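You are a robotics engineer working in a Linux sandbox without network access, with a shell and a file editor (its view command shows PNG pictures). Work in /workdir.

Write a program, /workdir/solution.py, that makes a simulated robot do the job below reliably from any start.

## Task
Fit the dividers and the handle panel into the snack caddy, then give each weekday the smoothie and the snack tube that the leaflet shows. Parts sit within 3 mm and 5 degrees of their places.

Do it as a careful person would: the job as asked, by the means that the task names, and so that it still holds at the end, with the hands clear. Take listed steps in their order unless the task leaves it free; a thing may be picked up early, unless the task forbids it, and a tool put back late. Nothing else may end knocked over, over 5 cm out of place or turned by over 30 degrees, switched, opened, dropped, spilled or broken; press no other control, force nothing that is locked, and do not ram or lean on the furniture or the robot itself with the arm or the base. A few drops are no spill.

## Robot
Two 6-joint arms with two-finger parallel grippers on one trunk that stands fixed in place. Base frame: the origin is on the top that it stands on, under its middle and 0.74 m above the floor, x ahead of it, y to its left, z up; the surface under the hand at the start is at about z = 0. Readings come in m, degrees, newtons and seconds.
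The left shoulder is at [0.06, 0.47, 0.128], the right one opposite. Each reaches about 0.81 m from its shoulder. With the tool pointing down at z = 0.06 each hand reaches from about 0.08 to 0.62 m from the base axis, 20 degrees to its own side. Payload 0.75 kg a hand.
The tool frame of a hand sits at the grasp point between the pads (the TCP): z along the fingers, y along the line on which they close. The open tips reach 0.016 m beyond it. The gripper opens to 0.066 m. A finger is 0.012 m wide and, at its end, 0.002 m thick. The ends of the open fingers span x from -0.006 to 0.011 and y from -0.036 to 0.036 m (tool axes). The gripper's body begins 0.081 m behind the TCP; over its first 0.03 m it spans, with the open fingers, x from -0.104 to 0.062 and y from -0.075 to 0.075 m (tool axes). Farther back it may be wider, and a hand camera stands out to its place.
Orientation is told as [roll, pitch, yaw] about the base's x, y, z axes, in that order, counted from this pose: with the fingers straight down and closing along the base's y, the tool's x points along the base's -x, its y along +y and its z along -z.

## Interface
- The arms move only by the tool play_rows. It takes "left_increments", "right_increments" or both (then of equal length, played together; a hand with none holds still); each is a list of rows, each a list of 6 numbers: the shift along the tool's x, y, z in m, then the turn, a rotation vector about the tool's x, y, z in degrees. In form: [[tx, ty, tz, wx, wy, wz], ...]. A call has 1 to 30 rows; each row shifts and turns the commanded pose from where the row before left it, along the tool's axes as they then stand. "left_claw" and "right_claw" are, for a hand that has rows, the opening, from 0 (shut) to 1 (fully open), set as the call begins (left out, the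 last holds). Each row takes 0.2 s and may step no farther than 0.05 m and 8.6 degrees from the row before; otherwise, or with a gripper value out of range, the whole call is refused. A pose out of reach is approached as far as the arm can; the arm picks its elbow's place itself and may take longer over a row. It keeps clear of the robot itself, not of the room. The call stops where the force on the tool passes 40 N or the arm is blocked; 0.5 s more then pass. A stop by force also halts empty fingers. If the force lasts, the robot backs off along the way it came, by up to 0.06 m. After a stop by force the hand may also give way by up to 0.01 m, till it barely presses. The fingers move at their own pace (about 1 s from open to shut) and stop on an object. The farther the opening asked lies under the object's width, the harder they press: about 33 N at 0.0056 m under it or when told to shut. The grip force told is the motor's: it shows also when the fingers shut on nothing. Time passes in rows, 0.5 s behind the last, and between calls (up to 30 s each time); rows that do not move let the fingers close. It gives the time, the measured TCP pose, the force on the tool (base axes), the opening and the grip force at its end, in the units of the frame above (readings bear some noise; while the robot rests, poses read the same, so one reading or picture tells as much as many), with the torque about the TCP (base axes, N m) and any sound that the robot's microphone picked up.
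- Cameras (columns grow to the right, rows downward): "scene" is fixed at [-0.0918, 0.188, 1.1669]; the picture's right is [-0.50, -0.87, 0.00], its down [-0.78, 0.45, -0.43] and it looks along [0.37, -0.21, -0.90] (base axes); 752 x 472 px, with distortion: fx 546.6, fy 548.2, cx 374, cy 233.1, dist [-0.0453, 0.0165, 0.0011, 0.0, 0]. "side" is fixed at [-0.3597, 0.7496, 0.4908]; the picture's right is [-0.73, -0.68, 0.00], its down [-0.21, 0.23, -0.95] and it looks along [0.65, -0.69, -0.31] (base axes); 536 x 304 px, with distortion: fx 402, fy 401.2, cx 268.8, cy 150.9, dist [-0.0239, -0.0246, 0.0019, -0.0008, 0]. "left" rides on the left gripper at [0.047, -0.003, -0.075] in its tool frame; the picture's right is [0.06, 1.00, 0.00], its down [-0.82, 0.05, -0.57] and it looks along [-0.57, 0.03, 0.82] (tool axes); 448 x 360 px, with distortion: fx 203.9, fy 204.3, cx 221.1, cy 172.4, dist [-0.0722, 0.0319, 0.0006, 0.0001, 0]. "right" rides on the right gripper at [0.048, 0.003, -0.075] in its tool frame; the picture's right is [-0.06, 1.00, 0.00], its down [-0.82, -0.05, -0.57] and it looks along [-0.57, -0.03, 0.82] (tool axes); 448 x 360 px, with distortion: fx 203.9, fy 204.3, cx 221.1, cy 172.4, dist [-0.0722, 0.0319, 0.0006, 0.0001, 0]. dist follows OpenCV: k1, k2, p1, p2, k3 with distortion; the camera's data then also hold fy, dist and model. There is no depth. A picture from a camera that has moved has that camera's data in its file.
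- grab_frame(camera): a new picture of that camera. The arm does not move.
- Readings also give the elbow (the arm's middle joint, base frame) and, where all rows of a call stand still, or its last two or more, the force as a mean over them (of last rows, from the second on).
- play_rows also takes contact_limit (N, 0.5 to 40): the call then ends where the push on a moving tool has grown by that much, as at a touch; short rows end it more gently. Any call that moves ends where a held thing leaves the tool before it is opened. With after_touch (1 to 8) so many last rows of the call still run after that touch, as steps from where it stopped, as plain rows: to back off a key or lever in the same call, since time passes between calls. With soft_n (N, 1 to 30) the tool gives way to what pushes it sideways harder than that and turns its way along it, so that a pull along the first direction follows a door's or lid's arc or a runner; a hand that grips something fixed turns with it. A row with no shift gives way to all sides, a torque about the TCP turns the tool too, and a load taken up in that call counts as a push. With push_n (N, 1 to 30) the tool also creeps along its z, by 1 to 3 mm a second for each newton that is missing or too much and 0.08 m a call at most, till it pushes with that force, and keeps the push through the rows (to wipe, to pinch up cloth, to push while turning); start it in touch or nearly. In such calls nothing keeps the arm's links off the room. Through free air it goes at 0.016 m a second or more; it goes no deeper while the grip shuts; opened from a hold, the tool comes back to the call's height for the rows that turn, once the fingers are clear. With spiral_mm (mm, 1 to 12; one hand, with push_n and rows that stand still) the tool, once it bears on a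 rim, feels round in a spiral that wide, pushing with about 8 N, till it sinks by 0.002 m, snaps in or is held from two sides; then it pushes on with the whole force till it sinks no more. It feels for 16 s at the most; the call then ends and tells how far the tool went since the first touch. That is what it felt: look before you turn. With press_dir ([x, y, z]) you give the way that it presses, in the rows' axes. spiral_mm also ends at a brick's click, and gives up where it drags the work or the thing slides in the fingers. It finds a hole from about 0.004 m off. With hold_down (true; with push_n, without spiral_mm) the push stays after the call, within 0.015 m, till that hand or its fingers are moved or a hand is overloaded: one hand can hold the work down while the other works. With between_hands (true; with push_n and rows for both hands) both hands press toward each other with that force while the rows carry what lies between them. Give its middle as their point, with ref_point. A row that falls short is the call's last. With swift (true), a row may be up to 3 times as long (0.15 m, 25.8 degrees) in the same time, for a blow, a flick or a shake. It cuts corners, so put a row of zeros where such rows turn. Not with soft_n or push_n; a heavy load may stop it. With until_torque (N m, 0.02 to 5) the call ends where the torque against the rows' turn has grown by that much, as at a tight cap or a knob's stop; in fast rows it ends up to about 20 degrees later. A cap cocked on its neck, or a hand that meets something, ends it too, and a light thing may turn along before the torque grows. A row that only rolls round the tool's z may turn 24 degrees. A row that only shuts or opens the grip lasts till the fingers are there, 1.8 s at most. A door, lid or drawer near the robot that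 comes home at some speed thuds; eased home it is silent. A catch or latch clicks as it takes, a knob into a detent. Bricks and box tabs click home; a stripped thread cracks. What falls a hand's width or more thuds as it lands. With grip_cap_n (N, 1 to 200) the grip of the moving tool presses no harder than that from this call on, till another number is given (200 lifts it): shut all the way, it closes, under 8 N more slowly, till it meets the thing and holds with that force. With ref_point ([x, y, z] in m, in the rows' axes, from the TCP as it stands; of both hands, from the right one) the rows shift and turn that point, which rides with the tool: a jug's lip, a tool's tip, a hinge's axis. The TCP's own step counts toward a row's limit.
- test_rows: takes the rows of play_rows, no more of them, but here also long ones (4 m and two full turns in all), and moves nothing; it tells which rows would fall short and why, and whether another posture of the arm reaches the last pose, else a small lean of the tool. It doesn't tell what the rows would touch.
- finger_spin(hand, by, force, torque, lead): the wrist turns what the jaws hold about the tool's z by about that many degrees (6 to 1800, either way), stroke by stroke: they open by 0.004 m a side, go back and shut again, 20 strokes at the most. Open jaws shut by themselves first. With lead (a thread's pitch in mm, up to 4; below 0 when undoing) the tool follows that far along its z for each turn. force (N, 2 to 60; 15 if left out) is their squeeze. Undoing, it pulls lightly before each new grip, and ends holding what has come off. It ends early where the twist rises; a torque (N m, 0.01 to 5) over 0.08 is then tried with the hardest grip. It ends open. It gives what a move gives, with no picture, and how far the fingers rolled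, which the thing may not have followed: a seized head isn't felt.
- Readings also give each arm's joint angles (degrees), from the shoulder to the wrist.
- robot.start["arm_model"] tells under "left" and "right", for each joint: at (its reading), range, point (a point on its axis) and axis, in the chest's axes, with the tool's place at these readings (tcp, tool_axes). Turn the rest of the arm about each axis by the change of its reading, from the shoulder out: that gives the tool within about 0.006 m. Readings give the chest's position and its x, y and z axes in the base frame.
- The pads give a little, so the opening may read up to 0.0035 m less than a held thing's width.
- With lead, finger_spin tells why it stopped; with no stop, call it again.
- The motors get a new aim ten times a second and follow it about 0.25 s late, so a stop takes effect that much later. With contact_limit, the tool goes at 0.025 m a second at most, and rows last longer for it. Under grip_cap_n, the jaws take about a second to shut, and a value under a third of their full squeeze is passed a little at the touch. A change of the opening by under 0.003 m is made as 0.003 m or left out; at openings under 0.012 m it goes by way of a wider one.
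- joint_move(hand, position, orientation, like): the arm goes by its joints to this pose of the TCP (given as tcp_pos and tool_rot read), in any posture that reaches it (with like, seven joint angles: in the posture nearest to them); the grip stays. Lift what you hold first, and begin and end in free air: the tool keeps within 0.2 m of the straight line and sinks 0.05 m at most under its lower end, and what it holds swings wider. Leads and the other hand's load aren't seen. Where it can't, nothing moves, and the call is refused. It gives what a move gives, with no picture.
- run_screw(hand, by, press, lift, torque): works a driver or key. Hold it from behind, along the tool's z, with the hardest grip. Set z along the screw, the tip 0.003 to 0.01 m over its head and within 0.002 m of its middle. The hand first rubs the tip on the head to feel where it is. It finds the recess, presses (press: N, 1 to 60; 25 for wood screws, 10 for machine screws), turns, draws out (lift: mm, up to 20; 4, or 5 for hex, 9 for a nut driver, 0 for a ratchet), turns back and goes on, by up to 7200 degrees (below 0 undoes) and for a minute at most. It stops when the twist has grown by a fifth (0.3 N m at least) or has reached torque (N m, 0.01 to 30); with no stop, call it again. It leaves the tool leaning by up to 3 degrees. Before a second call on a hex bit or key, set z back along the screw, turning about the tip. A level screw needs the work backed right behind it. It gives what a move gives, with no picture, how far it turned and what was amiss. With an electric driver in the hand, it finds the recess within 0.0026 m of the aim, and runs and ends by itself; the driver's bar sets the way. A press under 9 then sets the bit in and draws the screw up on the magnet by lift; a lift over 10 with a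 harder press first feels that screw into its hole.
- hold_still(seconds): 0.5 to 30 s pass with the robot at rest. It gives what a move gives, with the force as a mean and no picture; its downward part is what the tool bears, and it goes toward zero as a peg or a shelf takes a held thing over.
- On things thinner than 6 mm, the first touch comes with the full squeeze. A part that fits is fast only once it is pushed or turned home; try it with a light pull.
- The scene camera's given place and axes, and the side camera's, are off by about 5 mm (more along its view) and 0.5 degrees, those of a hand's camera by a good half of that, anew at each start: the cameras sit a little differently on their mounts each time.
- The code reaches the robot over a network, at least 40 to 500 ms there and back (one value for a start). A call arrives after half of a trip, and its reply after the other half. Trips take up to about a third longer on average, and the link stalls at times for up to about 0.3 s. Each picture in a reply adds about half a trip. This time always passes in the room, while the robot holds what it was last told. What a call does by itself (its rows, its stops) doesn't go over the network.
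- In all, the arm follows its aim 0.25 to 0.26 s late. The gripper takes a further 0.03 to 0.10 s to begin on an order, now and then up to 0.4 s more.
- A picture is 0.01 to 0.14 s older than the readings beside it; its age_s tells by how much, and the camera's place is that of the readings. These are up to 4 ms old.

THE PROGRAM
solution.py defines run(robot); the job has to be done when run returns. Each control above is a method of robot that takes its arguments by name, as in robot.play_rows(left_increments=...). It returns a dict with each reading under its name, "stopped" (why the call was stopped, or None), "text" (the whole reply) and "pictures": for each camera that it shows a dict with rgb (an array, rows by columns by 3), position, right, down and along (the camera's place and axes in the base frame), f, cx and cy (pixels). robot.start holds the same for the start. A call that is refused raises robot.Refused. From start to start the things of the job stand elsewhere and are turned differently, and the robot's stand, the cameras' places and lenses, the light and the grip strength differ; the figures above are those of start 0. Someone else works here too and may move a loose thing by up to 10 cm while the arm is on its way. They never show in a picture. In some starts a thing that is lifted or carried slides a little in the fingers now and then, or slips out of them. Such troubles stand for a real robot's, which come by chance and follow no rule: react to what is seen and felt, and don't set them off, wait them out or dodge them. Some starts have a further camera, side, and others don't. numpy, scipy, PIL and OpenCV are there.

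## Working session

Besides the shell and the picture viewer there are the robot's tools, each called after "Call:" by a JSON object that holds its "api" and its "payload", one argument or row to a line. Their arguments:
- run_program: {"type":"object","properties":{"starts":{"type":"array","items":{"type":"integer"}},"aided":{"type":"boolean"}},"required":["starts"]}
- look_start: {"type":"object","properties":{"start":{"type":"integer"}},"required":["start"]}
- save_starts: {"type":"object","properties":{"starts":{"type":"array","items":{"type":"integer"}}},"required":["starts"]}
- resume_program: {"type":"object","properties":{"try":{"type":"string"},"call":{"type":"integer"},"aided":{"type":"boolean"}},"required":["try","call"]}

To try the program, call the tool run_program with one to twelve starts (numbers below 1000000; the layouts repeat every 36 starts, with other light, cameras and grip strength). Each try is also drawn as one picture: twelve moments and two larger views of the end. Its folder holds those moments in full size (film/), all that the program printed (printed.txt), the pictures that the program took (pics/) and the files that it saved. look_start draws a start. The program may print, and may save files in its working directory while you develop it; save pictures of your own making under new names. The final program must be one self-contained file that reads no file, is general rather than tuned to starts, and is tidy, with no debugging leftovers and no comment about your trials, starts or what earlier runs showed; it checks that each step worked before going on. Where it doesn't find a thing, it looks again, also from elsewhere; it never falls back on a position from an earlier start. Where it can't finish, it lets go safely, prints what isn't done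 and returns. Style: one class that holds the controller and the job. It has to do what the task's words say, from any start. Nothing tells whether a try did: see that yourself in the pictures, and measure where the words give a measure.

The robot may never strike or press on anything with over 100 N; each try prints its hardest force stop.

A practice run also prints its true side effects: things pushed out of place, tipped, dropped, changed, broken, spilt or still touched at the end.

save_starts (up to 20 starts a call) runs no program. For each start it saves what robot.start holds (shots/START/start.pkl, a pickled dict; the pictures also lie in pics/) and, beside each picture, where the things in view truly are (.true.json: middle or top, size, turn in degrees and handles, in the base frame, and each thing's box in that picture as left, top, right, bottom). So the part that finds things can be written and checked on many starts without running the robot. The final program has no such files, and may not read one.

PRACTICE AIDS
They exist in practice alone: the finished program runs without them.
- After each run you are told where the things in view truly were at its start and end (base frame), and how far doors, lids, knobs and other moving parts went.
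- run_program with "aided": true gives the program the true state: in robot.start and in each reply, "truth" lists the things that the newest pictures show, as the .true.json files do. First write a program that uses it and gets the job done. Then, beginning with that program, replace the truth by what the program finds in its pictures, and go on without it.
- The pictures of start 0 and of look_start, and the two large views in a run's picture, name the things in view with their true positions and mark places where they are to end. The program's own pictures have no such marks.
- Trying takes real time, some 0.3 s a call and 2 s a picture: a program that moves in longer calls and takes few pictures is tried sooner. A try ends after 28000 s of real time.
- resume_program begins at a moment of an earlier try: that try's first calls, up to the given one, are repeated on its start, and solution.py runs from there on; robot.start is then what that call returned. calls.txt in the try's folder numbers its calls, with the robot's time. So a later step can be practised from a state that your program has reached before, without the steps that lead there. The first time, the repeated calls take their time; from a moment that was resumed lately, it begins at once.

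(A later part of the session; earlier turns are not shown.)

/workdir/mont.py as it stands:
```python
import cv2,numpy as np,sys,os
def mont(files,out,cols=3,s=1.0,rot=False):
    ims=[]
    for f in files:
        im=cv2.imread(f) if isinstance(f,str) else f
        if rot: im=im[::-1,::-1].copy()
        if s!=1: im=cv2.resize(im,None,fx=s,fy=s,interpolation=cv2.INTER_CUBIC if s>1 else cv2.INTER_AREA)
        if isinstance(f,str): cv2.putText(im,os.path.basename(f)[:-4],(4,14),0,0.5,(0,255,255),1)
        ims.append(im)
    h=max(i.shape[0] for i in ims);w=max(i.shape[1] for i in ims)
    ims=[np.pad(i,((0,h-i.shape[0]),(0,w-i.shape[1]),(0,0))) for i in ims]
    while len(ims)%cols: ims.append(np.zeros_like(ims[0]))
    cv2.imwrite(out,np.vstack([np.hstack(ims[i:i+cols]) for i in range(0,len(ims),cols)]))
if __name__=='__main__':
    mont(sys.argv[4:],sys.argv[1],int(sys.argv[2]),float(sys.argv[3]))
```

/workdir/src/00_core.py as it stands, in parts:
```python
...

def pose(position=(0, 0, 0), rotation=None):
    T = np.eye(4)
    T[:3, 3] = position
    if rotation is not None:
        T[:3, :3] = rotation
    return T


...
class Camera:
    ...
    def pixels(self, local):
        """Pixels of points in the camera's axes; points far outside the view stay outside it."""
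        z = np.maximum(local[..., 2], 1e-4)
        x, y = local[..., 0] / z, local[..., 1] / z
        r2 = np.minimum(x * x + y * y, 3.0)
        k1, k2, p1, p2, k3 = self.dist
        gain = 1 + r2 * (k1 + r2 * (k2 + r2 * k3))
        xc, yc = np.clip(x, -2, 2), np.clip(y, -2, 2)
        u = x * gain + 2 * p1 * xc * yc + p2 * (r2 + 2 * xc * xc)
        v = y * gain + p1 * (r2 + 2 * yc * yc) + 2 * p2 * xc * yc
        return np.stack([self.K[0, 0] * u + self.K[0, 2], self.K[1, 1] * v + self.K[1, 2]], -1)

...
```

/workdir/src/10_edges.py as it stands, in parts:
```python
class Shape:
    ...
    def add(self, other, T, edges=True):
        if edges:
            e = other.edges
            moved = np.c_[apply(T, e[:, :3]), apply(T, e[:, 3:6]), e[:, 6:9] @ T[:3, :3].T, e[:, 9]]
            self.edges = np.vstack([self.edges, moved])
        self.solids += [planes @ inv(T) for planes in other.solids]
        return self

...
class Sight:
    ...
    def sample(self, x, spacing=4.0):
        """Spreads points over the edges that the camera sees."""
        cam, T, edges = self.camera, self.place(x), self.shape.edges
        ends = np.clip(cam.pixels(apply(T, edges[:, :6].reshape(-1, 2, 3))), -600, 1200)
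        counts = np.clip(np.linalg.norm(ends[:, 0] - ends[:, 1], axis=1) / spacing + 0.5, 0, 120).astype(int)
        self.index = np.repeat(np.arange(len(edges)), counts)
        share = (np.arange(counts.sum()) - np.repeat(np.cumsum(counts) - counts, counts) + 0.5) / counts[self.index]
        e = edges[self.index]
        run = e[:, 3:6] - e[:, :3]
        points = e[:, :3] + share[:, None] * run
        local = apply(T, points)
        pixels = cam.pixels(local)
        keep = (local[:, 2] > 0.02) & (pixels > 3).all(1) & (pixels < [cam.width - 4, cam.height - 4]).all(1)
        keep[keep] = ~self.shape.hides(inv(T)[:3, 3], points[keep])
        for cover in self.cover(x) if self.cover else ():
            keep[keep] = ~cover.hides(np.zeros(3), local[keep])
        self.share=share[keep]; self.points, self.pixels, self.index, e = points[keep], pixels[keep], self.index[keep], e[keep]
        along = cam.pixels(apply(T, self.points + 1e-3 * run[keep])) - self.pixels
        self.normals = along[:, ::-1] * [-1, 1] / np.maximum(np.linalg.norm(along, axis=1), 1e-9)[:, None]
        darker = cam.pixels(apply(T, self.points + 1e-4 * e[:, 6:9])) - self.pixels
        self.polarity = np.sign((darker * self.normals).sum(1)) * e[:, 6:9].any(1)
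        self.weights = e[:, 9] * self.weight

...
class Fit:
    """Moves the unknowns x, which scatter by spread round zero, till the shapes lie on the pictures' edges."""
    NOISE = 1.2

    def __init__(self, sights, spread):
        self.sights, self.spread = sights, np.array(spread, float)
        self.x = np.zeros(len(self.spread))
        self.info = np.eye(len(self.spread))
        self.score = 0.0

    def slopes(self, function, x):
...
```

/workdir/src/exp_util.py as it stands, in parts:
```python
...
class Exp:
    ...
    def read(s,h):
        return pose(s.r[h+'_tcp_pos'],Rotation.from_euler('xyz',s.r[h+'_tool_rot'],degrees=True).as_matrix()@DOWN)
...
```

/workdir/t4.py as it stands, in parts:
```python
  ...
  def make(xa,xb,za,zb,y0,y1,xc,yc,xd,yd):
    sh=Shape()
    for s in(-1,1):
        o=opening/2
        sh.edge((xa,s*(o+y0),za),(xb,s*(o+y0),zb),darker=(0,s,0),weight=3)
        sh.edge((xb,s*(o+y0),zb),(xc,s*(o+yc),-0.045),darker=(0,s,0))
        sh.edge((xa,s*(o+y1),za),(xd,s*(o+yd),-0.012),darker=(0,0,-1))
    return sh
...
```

```bash
cd /workdir; mkdir -p old; mv src/00_core.py src/10_edges.py src/20_models.py old/; cp dev.py old/dev_old.py
cat > src/00_geometry.py <<'E'
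"""Assembles the snack caddy and fills it as its leaflet shows.

Things are found by laying edge models over the pictures. The same fits tell where each hand truly is,
so every grip and every insertion is aimed by sight and checked afterwards.
"""
from functools import lru_cache
from types import SimpleNamespace as Record

import cv2
import numpy as np
from scipy.spatial import ConvexHull
from scipy.spatial.transform import Rotation

# ---------------------------------------------------------------- poses (4 x 4; metres and degrees)

DOWN = np.diag([-1.0, 1.0, -1.0])
LINK_TO_TOOL = np.array([[0.0, 0, 1], [0, 1, 0], [-1, 0, 0]])


def rot(axis, degrees):
    c, s = np.cos(np.radians(degrees)), np.sin(np.radians(degrees))
    if axis == "x":
        return np.array([[1, 0, 0], [0, c, -s], [0, s, c]])
    if axis == "y":
        return np.array([[c, 0, s], [0, 1, 0], [-s, 0, c]])
    return np.array([[c, -s, 0], [s, c, 0], [0, 0, 1]])


def pose(position=(0, 0, 0), rotation=None):
    T = np.eye(4)
    T[:3, 3] = position
    if rotation is not None:
        T[:3, :3] = rotation
    return T


def flat_pose(x, y, yaw, z=0.0):
    return pose((x, y, z), rot("z", yaw))


def tool_pose(position, yaw, lean=0.0):
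    """Fingers down, turned by yaw; a positive lean swings the wrist to the hand camera's side."""
    return pose(position, rot("z", yaw) @ rot("y", -lean) @ DOWN)


def raised(T, height):
    return pose((0, 0, height)) @ T


def inv(T):
    return pose(-T[:3, :3].T @ T[:3, 3], T[:3, :3].T)


def apply(T, points):
    return np.asarray(points, float) @ T[:3, :3].T + T[:3, 3]


def twist(v):
    """The pose that a shift and a rotation vector make."""
    return pose(v[:3], cv2.Rodrigues(np.radians(np.array(v[3:], float)))[0])


def untwist(T):
    return np.r_[T[:3, 3], Rotation.from_matrix(T[:3, :3]).as_rotvec(degrees=True)]


def between(A, B, step, turn):
    """Poses on the straight way from A to B, the last of them B."""
    v = untwist(inv(A) @ B)
    count = int(np.ceil(max(np.linalg.norm(v[:3]) / step, np.linalg.norm(v[3:]) / turn, 1e-9)))
    return [A @ twist(v * (k + 1) / count) for k in range(count)]


def wrap(degrees, period=360.0):
    return (degrees + period / 2) % period - period / 2


def bearing(vector):
    return np.degrees(np.arctan2(vector[1], vector[0]))


def tilt(T):
    return np.degrees(np.arccos(np.clip(T[2, 2], -1, 1)))


def jacobian(function, x, steps):
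    """Changes of the function for one step of each unknown."""
    base = function(x)
    return np.stack([(function(x + 1e-3 * step) - base) * 1e3 for step in np.diag(steps)], -1)


# ---------------------------------------------------------------- arm kinematics
# Joints: waist, shoulder, elbow, forearm roll, wrist pitch, tool roll.

def make_chain(model, chest):
    points = np.array(model["point"]) + chest
    mirror = np.sign(model["axis"][0][2])
    signs = np.array([mirror, 1, 1, mirror, 1, mirror])
    q = np.delete(model["at"], 2) * signs
    elbow = rot("z", -q[0]) @ (points[3] - points[1])
    return Record(shoulder=points[1], signs=signs, limits=np.delete(np.array(model["range"]), 2, axis=0),
                  upper=np.linalg.norm(elbow), fore=np.linalg.norm(points[5] - points[3]),
                  hand=np.linalg.norm(model["tcp"] + chest - points[5]),
                  bend=np.degrees(np.arctan2(elbow[0], elbow[2])) - q[1])


def links(chain, q):
    """Elbow, wrist and tool pose."""
    waist = rot("z", q[0])
    elbow = chain.shoulder + waist @ rot("y", q[1] + chain.bend)[:, 2] * chain.upper
    forearm = waist @ rot("y", q[1] + q[2] - 90)
    wrist = elbow + forearm[:, 0] * chain.fore
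    R = forearm @ rot("x", q[3]) @ rot("y", q[4]) @ rot("x", q[5]) @ LINK_TO_TOOL
    return elbow, wrist, pose(wrist + R[:, 2] * chain.hand, R)


def forward(chain, q):
    return links(chain, q)[2]


def solve(chain, T, near=None):
    """Joints for a tool pose, continuing from the joints near if given; None where it is out of reach."""
    d = T[:3, 3] - T[:3, 2] * chain.hand - chain.shoulder
    span, upper, fore = np.linalg.norm(d), chain.upper, chain.fore
    if not 0.08 < span < upper + fore:
        return None
    at_shoulder = np.arccos((upper ** 2 + span ** 2 - fore ** 2) / (2 * upper * span))
    at_elbow = np.arccos((upper ** 2 + fore ** 2 - span ** 2) / (2 * upper * fore))
    shoulder = np.degrees(np.arctan2(np.hypot(d[0], d[1]), d[2]) - at_shoulder) - chain.bend
    elbow = 180 - np.degrees(at_elbow) + chain.bend
    M = (rot("z", bearing(d)) @ rot("y", shoulder + elbow - 90)).T @ T[:3, :3] @ LINK_TO_TOOL.T
    pitch = np.degrees(np.arccos(np.clip(M[0, 0], -1, 1)))
    q = np.array([bearing(d), shoulder, elbow, bearing((-M[2, 0], M[1, 0])), pitch, bearing((M[0, 2], M[0, 1]))])
    return q if near is None else near + wrap(q - near)


def joint_room(chain, q):
    """Degrees left to the nearest joint limit, to the stretched elbow and to the straight wrist."""
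    if q is None:
        return -90.0
    return min((q - chain.limits[:, 0]).min(), (chain.limits[:, 1] - q).min(), q[2] - chain.bend - 6, q[4] - 14)
E
cat > src/10_vision.py <<'E'


# ---------------------------------------------------------------- cameras

def make_camera(picture):
    """A picture with its lens and its pose T (x right, y down, z along the view)."""
    u, _, vt = np.linalg.svd(np.array([picture["right"], picture["down"], picture["along"]]).T)
    rgb = np.ascontiguousarray(picture["rgb"])
    log = np.log(rgb.astype(np.float32) + 14)
    tint = np.dstack([log[..., 0] - log[..., 1], log[..., 1] - log[..., 2]])
    return Record(rgb=rgb, size=np.array(rgb.shape[1::-1]), T=pose(picture["position"], u @ vt), maps={},
                  K=np.array([[picture["f"], 0, picture["cx"]], [0, picture.get("fy", picture["f"]), picture["cy"]],
                              [0, 0, 1.0]]), dist=np.array(picture.get("dist", np.zeros(5)), float),
                  channels=np.dstack([cv2.GaussianBlur(log.mean(2), (0, 0), 0.5),
                                      1.2 * cv2.GaussianBlur(tint, (0, 0), 0.9)]))


def to_pixels(camera, local):
    """Pixels of points in the camera's axes; points far outside the view stay outside it."""
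    z = np.maximum(local[..., 2], 1e-4)
    x, y = local[..., 0] / z, local[..., 1] / z
    r2 = np.minimum(x * x + y * y, 3.0)
    k1, k2, p1, p2, k3 = camera.dist
    gain = 1 + r2 * (k1 + r2 * (k2 + r2 * k3))
    xc, yc = np.clip(x, -2, 2), np.clip(y, -2, 2)
    u = x * gain + 2 * p1 * xc * yc + p2 * (r2 + 2 * xc * xc)
    v = y * gain + p1 * (r2 + 2 * yc * yc) + 2 * p2 * xc * yc
    return np.stack([camera.K[0, 0] * u + camera.K[0, 2], camera.K[1, 1] * v + camera.K[1, 2]], -1)


def project(camera, points):
    return to_pixels(camera, apply(inv(camera.T), points))


def in_picture(camera, pixels, border=3):
    return (pixels > border).all(-1) & (pixels < camera.size - 1 - border).all(-1)


def on_level(camera, pixels, z):
    """Where the rays through the pixels meet the height z."""
    flat = cv2.undistortPoints(np.asarray(pixels, float).reshape(-1, 1, 2), camera.K, camera.dist)[:, 0]
    rays = np.c_[flat, np.ones(len(flat))] @ camera.T[:3, :3].T
    return camera.T[:3, 3] + rays * ((z - camera.T[2, 3]) / rays[:, 2:])


def pick(image, pixels):
    """The image's values at a grid of pixels."""
    return cv2.remap(image, pixels.astype(np.float32), None, cv2.INTER_LINEAR, borderMode=cv2.BORDER_REPLICATE)


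# ---------------------------------------------------------------- shapes
# A shape has edges to look for (ends, the way to the darker side if known, weight)
# and convex solids (sets of planes) that hide what lies behind them.

def new_shape():
    return Record(edges=np.zeros((0, 10)), solids=[])


def add_edge(shape, a, b, darker=(0, 0, 0), weight=1.0):
    shape.edges = np.vstack([shape.edges, np.r_[a, b, darker, weight]])


def add_solid(shape, corners, margin=-0.0002):
    planes = np.unique(np.round(ConvexHull(corners).equations, 7), axis=0)
    planes[:, 3] -= margin
    shape.solids.append(planes)


def add_block(shape, xs, ys, zs, margin=-0.0002):
    add_solid(shape, [(x, y, z) for x in xs for y in ys for z in zs], margin)


def add_shape(shape, other, T, edges=True):
    if edges:
        e = other.edges
        moved = np.c_[apply(T, e[:, :3]), apply(T, e[:, 3:6]), e[:, 6:9] @ T[:3, :3].T, e[:, 9]]
        shape.edges = np.vstack([shape.edges, moved])
    back = inv(T)
    shape.solids += [planes @ back for planes in other.solids]
    return shape


def hidden(shape, eye, points):
    """Which points have one of the shape's solids between them and the eye."""
    result = np.zeros(len(points), bool)
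    for planes in shape.solids:
        slope = planes[:, :3] @ (points - eye).T
        slope[slope == 0] = 1e-12
        t = -(planes[:, :3] @ eye + planes[:, 3])[:, None] / slope
        result |= np.where(slope < 0, t, 0).max(0) < np.minimum(np.where(slope > 0, t, 1).min(0), 1)
    return result


# ---------------------------------------------------------------- edge fitting

DIRECTIONS = 8
FAIR_STEP = 0.035


def colour_steps(camera, pixels, normals, polarity, reach):
    """Offsets along the normals of the five strongest colour steps, and their strengths from 0 to 1."""
    if not len(pixels):
        return np.zeros((0, 5)), np.zeros((0, 5))
    s = np.arange(-reach - 1.5, reach + 1.6, 0.5)
    along = normals[:, ::-1] * [1, -1]
    profile = sum(pick(camera.channels, (pixels + shift * along)[:, None] + s[:, None] * normals[:, None])
                  for shift in (-1.5, -0.5, 0.5, 1.5)) / 4
    slope = (profile[:, 4:] + profile[:, 3:-1] - profile[:, 1:-3] - profile[:, :-4]) / 3
    size = np.linalg.norm(slope, axis=2)
    left, mid, right = size[:, :-2], size[:, 1:-1], size[:, 2:]
    offsets = s[3:-3] + 0.25 * (right - left) / np.maximum(2 * mid - left - right, 1e-6)
    strength = mid ** 2 / (mid ** 2 + FAIR_STEP ** 2) * ((mid >= left) & (mid > right))
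    strength *= np.where(slope[:, 1:-1, 0] * polarity[:, None] > 0.3 * mid, 0.1, 1.0)
    best = np.argsort(-strength, axis=1)[:, :5]
    return np.take_along_axis(offsets, best, 1), np.take_along_axis(strength, best, 1)


def edge_field(channels):
    """Strength and direction of the colour steps in an image."""
    gx, gy = (cv2.Sobel(channels, -1, *order, scale=1 / 8) for order in ((1, 0), (0, 1)))
    xx, xy, yy = (cv2.GaussianBlur((a * b).sum(2), (0, 0), 0.8) for a, b in ((gx, gx), (gx, gy), (gy, gy)))
    power = np.hypot(2 * xy, xx - yy)
    return power / (power + 1.5 * FAIR_STEP ** 2), 0.5 * np.arctan2(2 * xy, xx - yy)


def edge_nearness(field, angle, blur):
    """How much more edge with its normal at that angle lies near each pixel than round about."""
    aligned = np.cos(field[1] - np.float32(angle))
    for _ in range(4):
        aligned *= aligned
    aligned *= field[0]
    return cv2.GaussianBlur(aligned, (0, 0), blur) - 0.5 * cv2.GaussianBlur(aligned, (0, 0), 3 * blur)


def nearness_maps(camera, blur):
    if blur not in camera.maps:
        field = camera.maps.get("field") or camera.maps.setdefault("field", edge_field(camera.channels))
        camera.maps[blur] = np.array([np.pad(edge_nearness(field, k * np.pi / DIRECTIONS, blur)[1:-1, 1:-1], 1)
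                                      for k in range(DIRECTIONS)])
    return camera.maps[blur]


def make_sight(camera, shape, place, cover=None, weight=1.0):
    """One shape in one picture. place(x) is its pose in the camera's axes for the unknowns x;
    cover holds what else may hide it, in the camera's axes."""
    return Record(camera=camera, shape=shape, place=place, cover=cover, weight=weight)


def sample_edges(sight, x, spacing=4.0):
    """Spreads points over the edges that the camera sees."""
    camera, T, edges = sight.camera, sight.place(x), sight.shape.edges
    ends = np.clip(to_pixels(camera, apply(T, edges[:, :6].reshape(-1, 2, 3))), -600, 1200)
    counts = np.clip(np.linalg.norm(ends[:, 0] - ends[:, 1], axis=1) / spacing + 0.6, 0, 120).astype(int)
    index = np.repeat(np.arange(len(edges)), counts)
    share = (np.arange(len(index)) - np.repeat(np.cumsum(counts) - counts, counts) + 0.5) / counts[index]
    e = edges[index]
    points = e[:, :3] + share[:, None] * (e[:, 3:6] - e[:, :3])
    local = apply(T, points)
    pixels = to_pixels(camera, local)
    keep = (local[:, 2] > 0.02) & in_picture(camera, pixels)
    if sight.cover:
        keep[keep] = ~hidden(sight.cover, np.zeros(3), local[keep])
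    keep[keep] = ~hidden(sight.shape, inv(T)[:3, 3], points[keep])
    sight.points, sight.pixels, e = points[keep], pixels[keep], e[keep]
    along = to_pixels(camera, apply(T, sight.points + 1e-3 * (e[:, 3:6] - e[:, :3]))) - sight.pixels
    sight.normals = along[:, ::-1] * [-1, 1] / np.maximum(np.linalg.norm(along, axis=1), 1e-9)[:, None]
    darker = to_pixels(camera, apply(T, sight.points + 1e-4 * e[:, 6:9])) - sight.pixels
    sight.polarity = np.sign((darker * sight.normals).sum(1)) * e[:, 6:9].any(1)
    sight.weights = e[:, 9] * sight.weight


def point_shifts(sights, x):
    return np.vstack([to_pixels(s.camera, apply(s.place(x), s.points)) - s.pixels for s in sights])


def refine(sights, spread, x=None, stages=((3.0, 2.0, 1.4), (1.4, 1.0, 0.8, 0.8))):
    """Moves the unknowns x, which scatter by spread round zero, till the shapes lie on the pictures' edges.
    Gives x, its covariance, the matched share of the edges (score) and their amount (support)."""
    spread = np.array(spread, float)
    x = np.zeros(len(spread)) if x is None else x
    for widths in stages:
        for s in sights:
            sample_edges(s, x)
        steps = [colour_steps(s.camera, s.pixels, s.normals, s.polarity, np.ceil(2.5 * widths[0])) for s in sights]
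        offsets, strengths = (np.vstack(column) for column in zip(*steps))
        normals, weights = np.vstack([s.normals for s in sights]), np.concatenate([s.weights for s in sights])
        slopes = np.einsum("nak,na->nk", jacobian(lambda v: point_shifts(sights, v), x, spread), normals)
        for width in widths:
            across = (point_shifts(sights, x) * normals).sum(1)
            z, step = x / spread, np.zeros(len(x))
            for _ in range(4):
                miss = offsets - (across + slopes @ step)[:, None]
                like = strengths * np.exp(-0.5 * (miss / width) ** 2)
                match = like.max(1)
                like *= (weights / (like.sum(1) + 0.25))[:, None] / width ** 2
                info = (slopes.T * like.sum(1)) @ slopes + np.eye(len(x))
                step += np.linalg.solve(info, slopes.T @ (like * miss).sum(1) - z - step)
            x = x + step * spread
    support = float(match @ weights)
    score = support / max(weights.sum(), 1e-9)
    return Record(x=x, cov=np.linalg.inv(info) * np.outer(spread, spread), score=score, support=support,
                  merit=support * score - 0.5 * ((x / spread) ** 2).sum())


def guesses(sights, spread, count):
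    """The most promising, mutually different values of the unknowns within about two spreads."""
    rng, size = np.random.default_rng(0), len(spread)
    parts = []
    for s in sights:
        sample_edges(s, np.zeros(size), spacing=7.0)
        angles = np.arctan2(s.normals[:, 1], s.normals[:, 0])
        slopes = jacobian(lambda v: point_shifts([s], v), np.zeros(size), spread).astype(np.float32)
        parts.append((s, np.round(angles / np.pi * DIRECTIONS).astype(int) % DIRECTIONS, slopes))
    stacked = np.vstack([slopes.reshape(-1, size) for _, _, slopes in parts])
    if not len(stacked):
        return [np.zeros(size)]
    metric = 2 * stacked.T @ stacked / len(stacked)

    def value(z, blur):
        total = -0.075 * (z ** 2).sum(1)
        for s, directions, slopes in parts:
            u, v = (np.clip(s.pixels[:, k].astype(np.float32) + 0.5 + z @ slopes[:, k].T, 0, s.camera.size[k] - 1)
                    .astype(np.int32) for k in (0, 1))
            total = total + nearness_maps(s.camera, blur)[directions, v, u] @ s.weights * blur
        return total

    def distinct(z, values, number, apart):
        chosen, order = [], np.argsort(-values)[:1500]
        while len(order) and len(chosen) < number:
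            chosen.append(order[0])
            d = z[order] - z[order[0]]
            order = order[((d @ metric) * d).sum(1) > apart ** 2]
        return z[chosen]

    z = rng.normal(size=(int(np.clip(25 * np.trace(metric), 600, 8000)), size)).astype(np.float32)
    z = distinct(z, value(z, 3.0), 20, 5.0)
    for blur, reach in ((3.0, 3.5), (3.0, 2.5), (1.4, 2.0), (1.4, 1.5), (1.4, 1.0)):
        root = np.linalg.cholesky(np.linalg.inv(metric * size / reach ** 2 / 1.5 + 3 * np.eye(size)))
        tries = (z[:, None] + rng.normal(size=(len(z), 50, size)) @ root.T).astype(np.float32)
        tries[:, 0] = z
        values = value(tries.reshape(-1, size), blur).reshape(len(z), -1)
        z = tries[np.arange(len(z)), values.argmax(1)]
    return list(distinct(z, values.max(1), count, 3.0) * spread)


def search(sights, spread, count=3):
    """Like refine, but the shapes may lie far from where they are expected."""
    spread = np.array(spread, float)
    fits = [refine(sights, spread, x, ((2.0, 1.4), (1.2, 0.9))) for x in guesses(sights, spread, count)]
    return refine(sights, spread, max(fits, key=lambda fit: fit.merit).x, ((1.2, 0.9, 0.8),))


def locate(camera, shape, level, cover=None, base=0.0, turns=360, count=8):
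    """Finds an upright shape anywhere on the table by its square-set edges at the height level."""
    cell, half = 0.0025, 190
    middle = np.array([0.3, 0.05])
    axis = (np.arange(2 * half + 1) - half) * cell
    grid = np.dstack([*np.meshgrid(axis + middle[0], axis + middle[1]), np.full((len(axis),) * 2, base + level)])
    field = edge_field(pick(camera.channels, project(camera, grid)))
    lines = [e for e in shape.edges if max(abs(e[2] - level), abs(e[5] - level)) < 0.002]
    found = []
    for yaw in np.arange(0, 90, 3.0):
        maps = [edge_nearness(field, np.radians(yaw + 90 * k), 1.4) for k in (1, 0)]
        for quarter in range(turns // 90):
            R, total = rot("z", yaw + 90 * quarter), np.zeros((2 * half - 140,) * 2, np.float32)
            for e in lines:
                run = e[3:6] - e[:3]
                steps = int(np.linalg.norm(run) / 0.012)
                for k in range(steps):
                    u, v = np.round((R @ (e[:3] + run * (k + 0.5) / steps))[:2] / cell).astype(int) + 70
                    total += maps[(quarter + (abs(run[1]) > abs(run[0]))) % 2][v:v + len(total), u:u + len(total)]
            for _ in range(2):
                v, u = np.unravel_index(total.argmax(), total.shape)
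                found.append((total[v, u], *(middle + axis[[u + 70, v + 70]]), yaw + 90 * quarter))
                cv2.circle(total, (int(u), int(v)), 8, -1.0, -1)
    tried, best = [], None
    for _, x, y, yaw in sorted(found, reverse=True):
        if len(tried) < count and all(np.hypot(x - a, y - b) > 0.012 or abs(wrap(yaw - c, turns)) > 8
                                      for a, b, c in tried):
            tried.append((x, y, yaw))
            sight = make_sight(camera, shape, lambda v: inv(camera.T) @ flat_pose(x + v[0], y + v[1], yaw + v[2],
                                                                                  base + v[3]), cover)
            fit = search([sight], (0.005, 0.005, 2.0, 0.006), 2)
            if best is None or fit.merit > best.merit:
                best, fit.place = fit, fit.x[:3] + (x, y, yaw)
    return best
E
cat > src/20_models.py <<'E'


# ---------------------------------------------------------------- the things of the job
# The caddy's axes: x along it from Monday to Friday, y from the weekday strip to the back, z up from its foot.

LENGTH, WIDTH, RIM, FLOOR, WALL, PAD = 0.132, 0.058, 0.0555, 0.0065, 0.006, 0.003
GROOVES = (-0.075, -0.025, 0.025, 0.075)
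STRIP = (0.019, 0.041)
BOARD_TOP = 0.009
DIVIDER = Record(length=0.0515, height=0.049, thickness=0.004)
PANEL = Record(length=0.125, height=0.125, thickness=0.006)
RACK_PLACES = [flat_pose(0, y, 0, BOARD_TOP) for y in (-0.09, -0.03, 0.03, 0.09)] + [flat_pose(0.115, 0, 90, BOARD_TOP)]
SEATS = [flat_pose(x, 0, 90, FLOOR) for x in GROOVES] + [flat_pose(0, 0, 0, FLOOR)]


@lru_cache(None)
def caddy_shape():
    shape = new_shape()
    add_block(shape, (-LENGTH, LENGTH), (-WIDTH, WIDTH), (0, FLOOR))
    top = RIM - 0.0005
    for turn in (0, 90, 180, 270):
        half, depth, grooves, gap = (WIDTH, LENGTH, (0.0,), 0.0034) if turn % 180 else (LENGTH, WIDTH, GROOVES, 0.0025)
        face, end = depth - WALL - PAD, half - WALL - PAD
        side = new_shape()
        add_block(side, (-half, half), (depth - WALL, depth), (0, top))
        add_edge(side, (-half, depth, top), (half, depth, top), weight=0.7)
        add_edge(side, (-half, depth, 0), (half, depth, 0), weight=0.5)
        add_edge(side, (half, depth, 0), (half, depth, top), weight=0.7)
        add_edge(side, (end, face, FLOOR), (end, face, top), weight=0.3)
        marks = [-end] + [g + s * gap for g in grooves for s in (-1, 1)] + [end]
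        for a, b in zip(marks[::2], marks[1::2]):
            add_block(side, (a, b), (face, depth - WALL), (0, top))
            add_edge(side, (a + 0.001, face, top), (b - 0.001, face, top), darker=(0, -1, 0))
            add_edge(side, (a, face, FLOOR), (b, face, FLOOR), weight=0.3)
        for g in grooves:
            for s in (-1, 1):
                add_edge(side, (g + s * gap, face, FLOOR), (g + s * gap, face, top), darker=(-s, 0, 0), weight=1.5)
        add_shape(shape, side, flat_pose(0, 0, turn))
    return shape


def plate_shape(half_outlines, thickness, half_solids):
    """A plate in the x-z plane, mirrored about x = 0; the figures are millimetres."""
    shape = new_shape()
    faces = (-thickness / 2, thickness / 2)
    for half in half_outlines:
        ring = np.array(half + [(-x, z) for x, z in half[::-1]]) / 1000
        for (x0, z0), (x1, z1) in zip(ring, np.roll(ring, -1, 0)):
            add_edge(shape, (x0, faces[0], z0), (x0, faces[1], z0))
            for y in faces:
                add_edge(shape, (x0, y, z0), (x1, y, z1))
    for corners in half_solids:
        for side in (-1, 1):
            add_solid(shape, [(side * x / 1000, y, z / 1000) for x, z in corners for y in faces])
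    return shape


@lru_cache(None)
def divider_shape():
    return plate_shape([[(49.5, 0), (51.5, 2), (51.5, 49), (5.5, 49), (3.7, 47), (3.7, 24.5)]], DIVIDER.thickness,
                       [[(3.7, 0), (49.5, 0), (51.5, 2), (51.5, 49), (5.5, 49), (3.7, 47)],
                        [(-5, 0), (5, 0), (5, 24.5), (-5, 24.5)]])


@lru_cache(None)
def panel_shape():
    notches = [corner for x in (25, 75) for corner in ((x - 2.6, 0), (x - 2.6, 25), (x + 2.6, 25), (x + 2.6, 0))]
    outline = notches + [(123, 0), (125, 2), (125, 47), (123, 49), (62, 49), (50, 115), (40, 125)]
    feet = [[(a, 0), (b, 0), (b, 26), (a, 26)] for a, b in ((-22.4, 22.4), (27.6, 72.4))]
    return plate_shape([outline, [(29, 89), (36, 96), (36, 104), (29, 111)]], PANEL.thickness, feet + [
        [(77.6, 0), (123, 0), (125, 2), (125, 47), (123, 49), (77.6, 49)], [(-1, 25), (80, 25), (80, 49), (-1, 49)],
        [(-1, 48), (62, 48), (54.7, 89), (-1, 89)], [(36, 88), (54.7, 88), (50, 115), (36, 115)],
        [(-1, 111), (50.7, 111), (50, 115), (40, 125), (-1, 125)]])


@lru_cache(None)
def rack_shape():
    """The board with the rails between which the dividers and the panel stand."""
    shape = new_shape()
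    corners = [(-0.07, -0.131), (0.141, -0.131), (0.141, 0.131), (-0.07, 0.131)]
    for a, b in zip(corners, corners[1:] + corners[:1]):
        add_edge(shape, (*a, BOARD_TOP), (*b, BOARD_TOP), weight=0.3)
    for index, place in enumerate(RACK_PLACES):
        length, gap, height = (0.036, 0.0025, 0.011) if index < 4 else (0.072, 0.0035, 0.018)
        rails = new_shape()
        for side in (-1, 1):
            add_block(rails, (-length, length), (side * gap, side * (gap + 0.006)), (0, height), margin=0.0005)
        add_shape(shape, rails, place)
    return shape


# ---------------------------------------------------------------- the gripper
# Sections of a finger: z, its two x, and its two y counted from the pad.

FINGER = ((0.016, -0.003, 0.009, 0.0, 0.001), (-0.025, -0.018, 0.021, 0.004, 0.024),
          (-0.04, -0.026, 0.029, 0.005, 0.026), (-0.065, -0.022, 0.025, 0.006, 0.026))
GRIPPER_BLOCKS = (((-0.03, 0.03), (-0.075, 0.075), (-0.09, -0.063)), ((-0.112, -0.03), (-0.03, 0.03), (-0.125, -0.085)),
                  ((-0.035, 0.035), (-0.035, 0.035), (-0.22, -0.09)), ((0.03, 0.062), (-0.012, 0.012), (-0.087, -0.064)))


@lru_cache(None)
def gripper_shape(millimetres, body):
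    """The fingers at an opening, with the edges by which the hand's own camera knows them."""
    shape, gap = new_shape(), millimetres / 2000
    for side in (-1, 1):
        for sections in (FINGER[:2], FINGER[1:]):
            add_solid(shape, [(x, side * (gap + y), z) for z, x0, x1, y0, y1 in sections
                              for x in (x0, x1) for y in (y0, y1)], margin=0.0015 if not body else 0.003)
    for block in GRIPPER_BLOCKS if body else ():
        add_block(shape, *block, margin=0.004)
    return shape


def finger_edges(opening):
    shape = new_shape()
    for side in (-1, 1):
        near, far = (0.00836, side * (opening / 2 + 0.0002), 0.0158), (-0.0017, side * (opening / 2 + 0.0002), 0.0158)
        add_edge(shape, near, far, darker=(0, side, 0), weight=3)
        add_edge(shape, far, (-0.02374, side * (opening / 2 + 0.00628), -0.045), darker=(0, side, 0))
        add_edge(shape, np.add(near, (0, side * 0.0004, 0)), (0.01348, side * (opening / 2 + 0.01478), -0.012),
                 darker=(0, 0, -1))
    return shape
E
cat > dev.py <<'E'
import os;os.environ["OMP_NUM_THREADS"]="1";os.environ["OPENBLAS_NUM_THREADS"]="1"
import glob
for f in sorted(glob.glob('/workdir/src/[0-8]*.py')): exec(compile(open(f).read(),f,'exec'))
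import pickle,json,time,sys
from mont import mont
cv2.setNumThreads(1)
np.set_printoptions(precision=3,suppress=True,linewidth=200)
def canvas(cam,s=1.0,gamma=0.8):
    im=np.clip((cam.rgb[...,::-1]/255.)**gamma*255,0,255).astype(np.uint8)
    return cv2.resize(im,None,fx=s,fy=s,interpolation=cv2.INTER_CUBIC)
def show(sights,x,s=1.0,im=None):
    cam=sights[0].camera
    if im is None: im=canvas(cam,s)
    for si in sights:
        if si.camera is not cam: continue
        sample_edges(si,x);o,st=colour_steps(cam,si.pixels,si.normals,si.polarity,3)
        for p,m in zip(si.pixels,(st*np.exp(-0.5*(o/0.9)**2)).max(1)):
            cv2.circle(im,tuple((((p+0.5)*s-0.5)*8).astype(int)),6 if s<2 else 8,(0,255,0) if m>0.4 else (0,0,255),-1,cv2.LINE_AA,3)
    return im
def readpose(r,h): return pose(r[h+'_tcp_pos'],Rotation.from_euler('xyz',r[h+'_tool_rot'],degrees=True).as_matrix()@DOWN)
def start(s): return pickle.load(open(f'/workdir/shots/{s}/start.pkl','rb'))
def truth(s): return json.load(open(f'/workdir/shots/{s}/pics/000_scene.true.json'))['things']
E
cat > t8.py <<'E'
from dev import *
from multiprocessing import Pool
def job(s):
    st=start(s);cam=make_camera(st['pictures']['scene']);tr=truth(s)
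    t=time.time()
    c=locate(cam,caddy_shape(),RIM,turns=180)
    rack=add_shape(new_shape(),rack_shape(),np.eye(4))
    for i,P in enumerate(RACK_PLACES): add_shape(rack,divider_shape() if i<4 else panel_shape(),P)
    r=locate(cam,rack,0.058)
    tc=tr[0];D=np.mean([x['centre'] for x in tr if x['name']=='divider'],0);yaw=[x['yaw'] for x in tr if x['name']=='divider'][0]
    return '%d caddy %s %.1f z%.0f sc %.2f %d| rack %s %.1f z%.0f sc %.2f %d| %.1fs'%(s,((c.place[:2]-tc['centre'][:2])*1e3).round(0),wrap(c.place[2]-tc['yaw'],180),c.x[3]*1e3,c.score,c.support,((r.place[:2]-D[:2])*1e3).round(0),wrap(r.place[2]-yaw),r.x[3]*1e3,r.score,r.support,time.time()-t)
for l in Pool(2).map(job,range(36)): print(l)
E
python3 t8.py
```

```text
0 caddy [ 4. 11.] -0.3 z6 sc 0.80 164| rack [ 4. 11.] -0.1 z7 sc 0.74 242| 1.1s
1 caddy [12. 11.] 0.1 z-4 sc 0.72 141| rack [12. 11.] 0.1 z-2 sc 0.68 213| 1.1s
2 caddy [  0. -11.] -0.6 z3 sc 0.69 145| rack [  2. -11.] -0.2 z1 sc 0.68 220| 1.1s
3 caddy [4. 5.] 0.5 z0 sc 0.85 180| rack [3. 6.] 0.4 z-4 sc 0.76 251| 1.1s
4 caddy [ 5. -1.] -0.0 z-2 sc 0.57 129| rack [ 3. -1.] 0.5 z0 sc 0.61 230| 1.0s
5 caddy [1. 9.] 0.5 z-5 sc 0.79 163| rack [1. 9.] -0.0 z-1 sc 0.73 251| 1.1s
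6 caddy [ 3. 10.] -0.1 z-0 sc 0.83 188| rack [ 2. 11.] 0.4 z-1 sc 0.71 255| 1.1s
7 caddy [ 3. -4.] 0.3 z-4 sc 0.76 161| rack [ 1. -4.] 0.7 z-9 sc 0.73 251| 1.0s
8 caddy [ 1. -1.] 0.4 z-4 sc 0.69 142| rack [ 1. -1.] 0.2 z-5 sc 0.70 224| 1.2s
9 caddy [  4. -12.] -0.2 z0 sc 0.71 122| rack [  6. -12.] 0.2 z-6 sc 0.68 213| 1.0s
10 caddy [ 4. -5.] 0.5 z2 sc 0.74 149| rack [ 3. -5.] 0.3 z-1 sc 0.69 223| 1.1s
11 caddy [ 3. -5.] 0.3 z1 sc 0.75 156| rack [ 3. -4.] 0.0 z-3 sc 0.67 222| 1.1s
12 caddy [-1.  0.] 0.6 z8 sc 0.71 146| rack [-0.  1.] 0.1 z5 sc 0.71 227| 1.0s
13 caddy [-3. -0.] -0.4 z3 sc 0.72 131| rack [-2.  0.] -0.4 z-1 sc 0.70 217| 1.2s
14 caddy [  6. -12.] 0.1 z-0 sc 0.56 100| rack [  9. -13.] -0.3 z-11 sc 0.55 162| 1.1s
15 caddy [5. 4.] 0.1 z-7 sc 0.66 120| rack [7. 4.] -0.2 z-8 sc 0.61 188| 1.0s
16 caddy [-1. 26.] 1.0 z-1 sc 0.74 135| rack [-6. 25.] 0.7 z3 sc 0.68 198| 0.9s
17 caddy [-10. -12.] -0.1 z-4 sc 0.75 152| rack [-11. -12.] 0.2 z-5 sc 0.72 230| 1.0s
18 caddy [-7. -2.] -0.0 z-10 sc 0.74 144| rack [-7. -2.] 0.1 z-11 sc 0.71 224| 1.0s
19 caddy [-2.  4.] -0.1 z-5 sc 0.67 102| rack [-1.  3.] -0.2 z-6 sc 0.68 164| 1.0s
20 caddy [10. -5.] -0.2 z10 sc 0.70 147| rack [15. -3.] -0.4 z5 sc 0.63 209| 1.1s
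21 caddy [-15.   0.] 0.2 z-3 sc 0.76 126| rack [-14.   1.] -0.0 z-1 sc 0.65 187| 1.0s
22 caddy [ 1. -2.] -0.1 z1 sc 0.82 151| rack [ 1. -1.] 0.1 z-2 sc 0.70 232| 1.2s
23 caddy [ 0. -3.] 0.6 z-6 sc 0.75 111| rack [-1. -4.] 0.3 z-8 sc 0.69 141| 1.0s
24 caddy [6. 6.] 0.6 z3 sc 0.75 110| rack [6. 8.] 0.2 z2 sc 0.68 139| 1.0s
25 caddy [-3.  3.] 0.2 z0 sc 0.70 147| rack [-2.  3.] -0.1 z2 sc 0.68 226| 1.1s
26 caddy [2. 8.] -0.3 z-7 sc 0.75 146| rack [1. 7.] 0.0 z-5 sc 0.68 212| 1.0s
27 caddy [ 3. -2.] 0.7 z2 sc 0.73 150| rack [2. 0.] 0.1 z0 sc 0.69 227| 1.0s
28 caddy [-0.  2.] 0.2 z-3 sc 0.72 156| rack [-1.  2.] 0.2 z-3 sc 0.71 237| 1.0s
29 caddy [6. 2.] 1.1 z4 sc 0.67 128| rack [4. 5.] 0.9 z-0 sc 0.61 190| 1.0s
30 caddy [-1.  3.] 0.4 z-1 sc 0.80 167| rack [1. 3.] -0.3 z-4 sc 0.73 237| 1.1s
31 caddy [6. 1.] -0.1 z-5 sc 0.69 139| rack [6. 2.] -0.0 z-7 sc 0.68 219| 1.1s
32 caddy [ 8. -3.] 0.2 z-4 sc 0.70 103| rack [10. -2.] 0.5 z-9 sc 0.68 153| 1.0s
33 caddy [ 3. 11.] -0.1 z-3 sc 0.81 183| rack [ 3. 11.] 0.0 z-3 sc 0.70 249| 1.2s
34 caddy [-3.  1.] -0.5 z-10 sc 0.80 148| rack [-3.  1.] -0.1 z-10 sc 0.69 226| 1.1s
35 caddy [ -1. -15.] -0.7 z-5 sc 0.73 165| rack [ -1. -15.] -0.2 z-5 sc 0.56 204| 1.2s
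```

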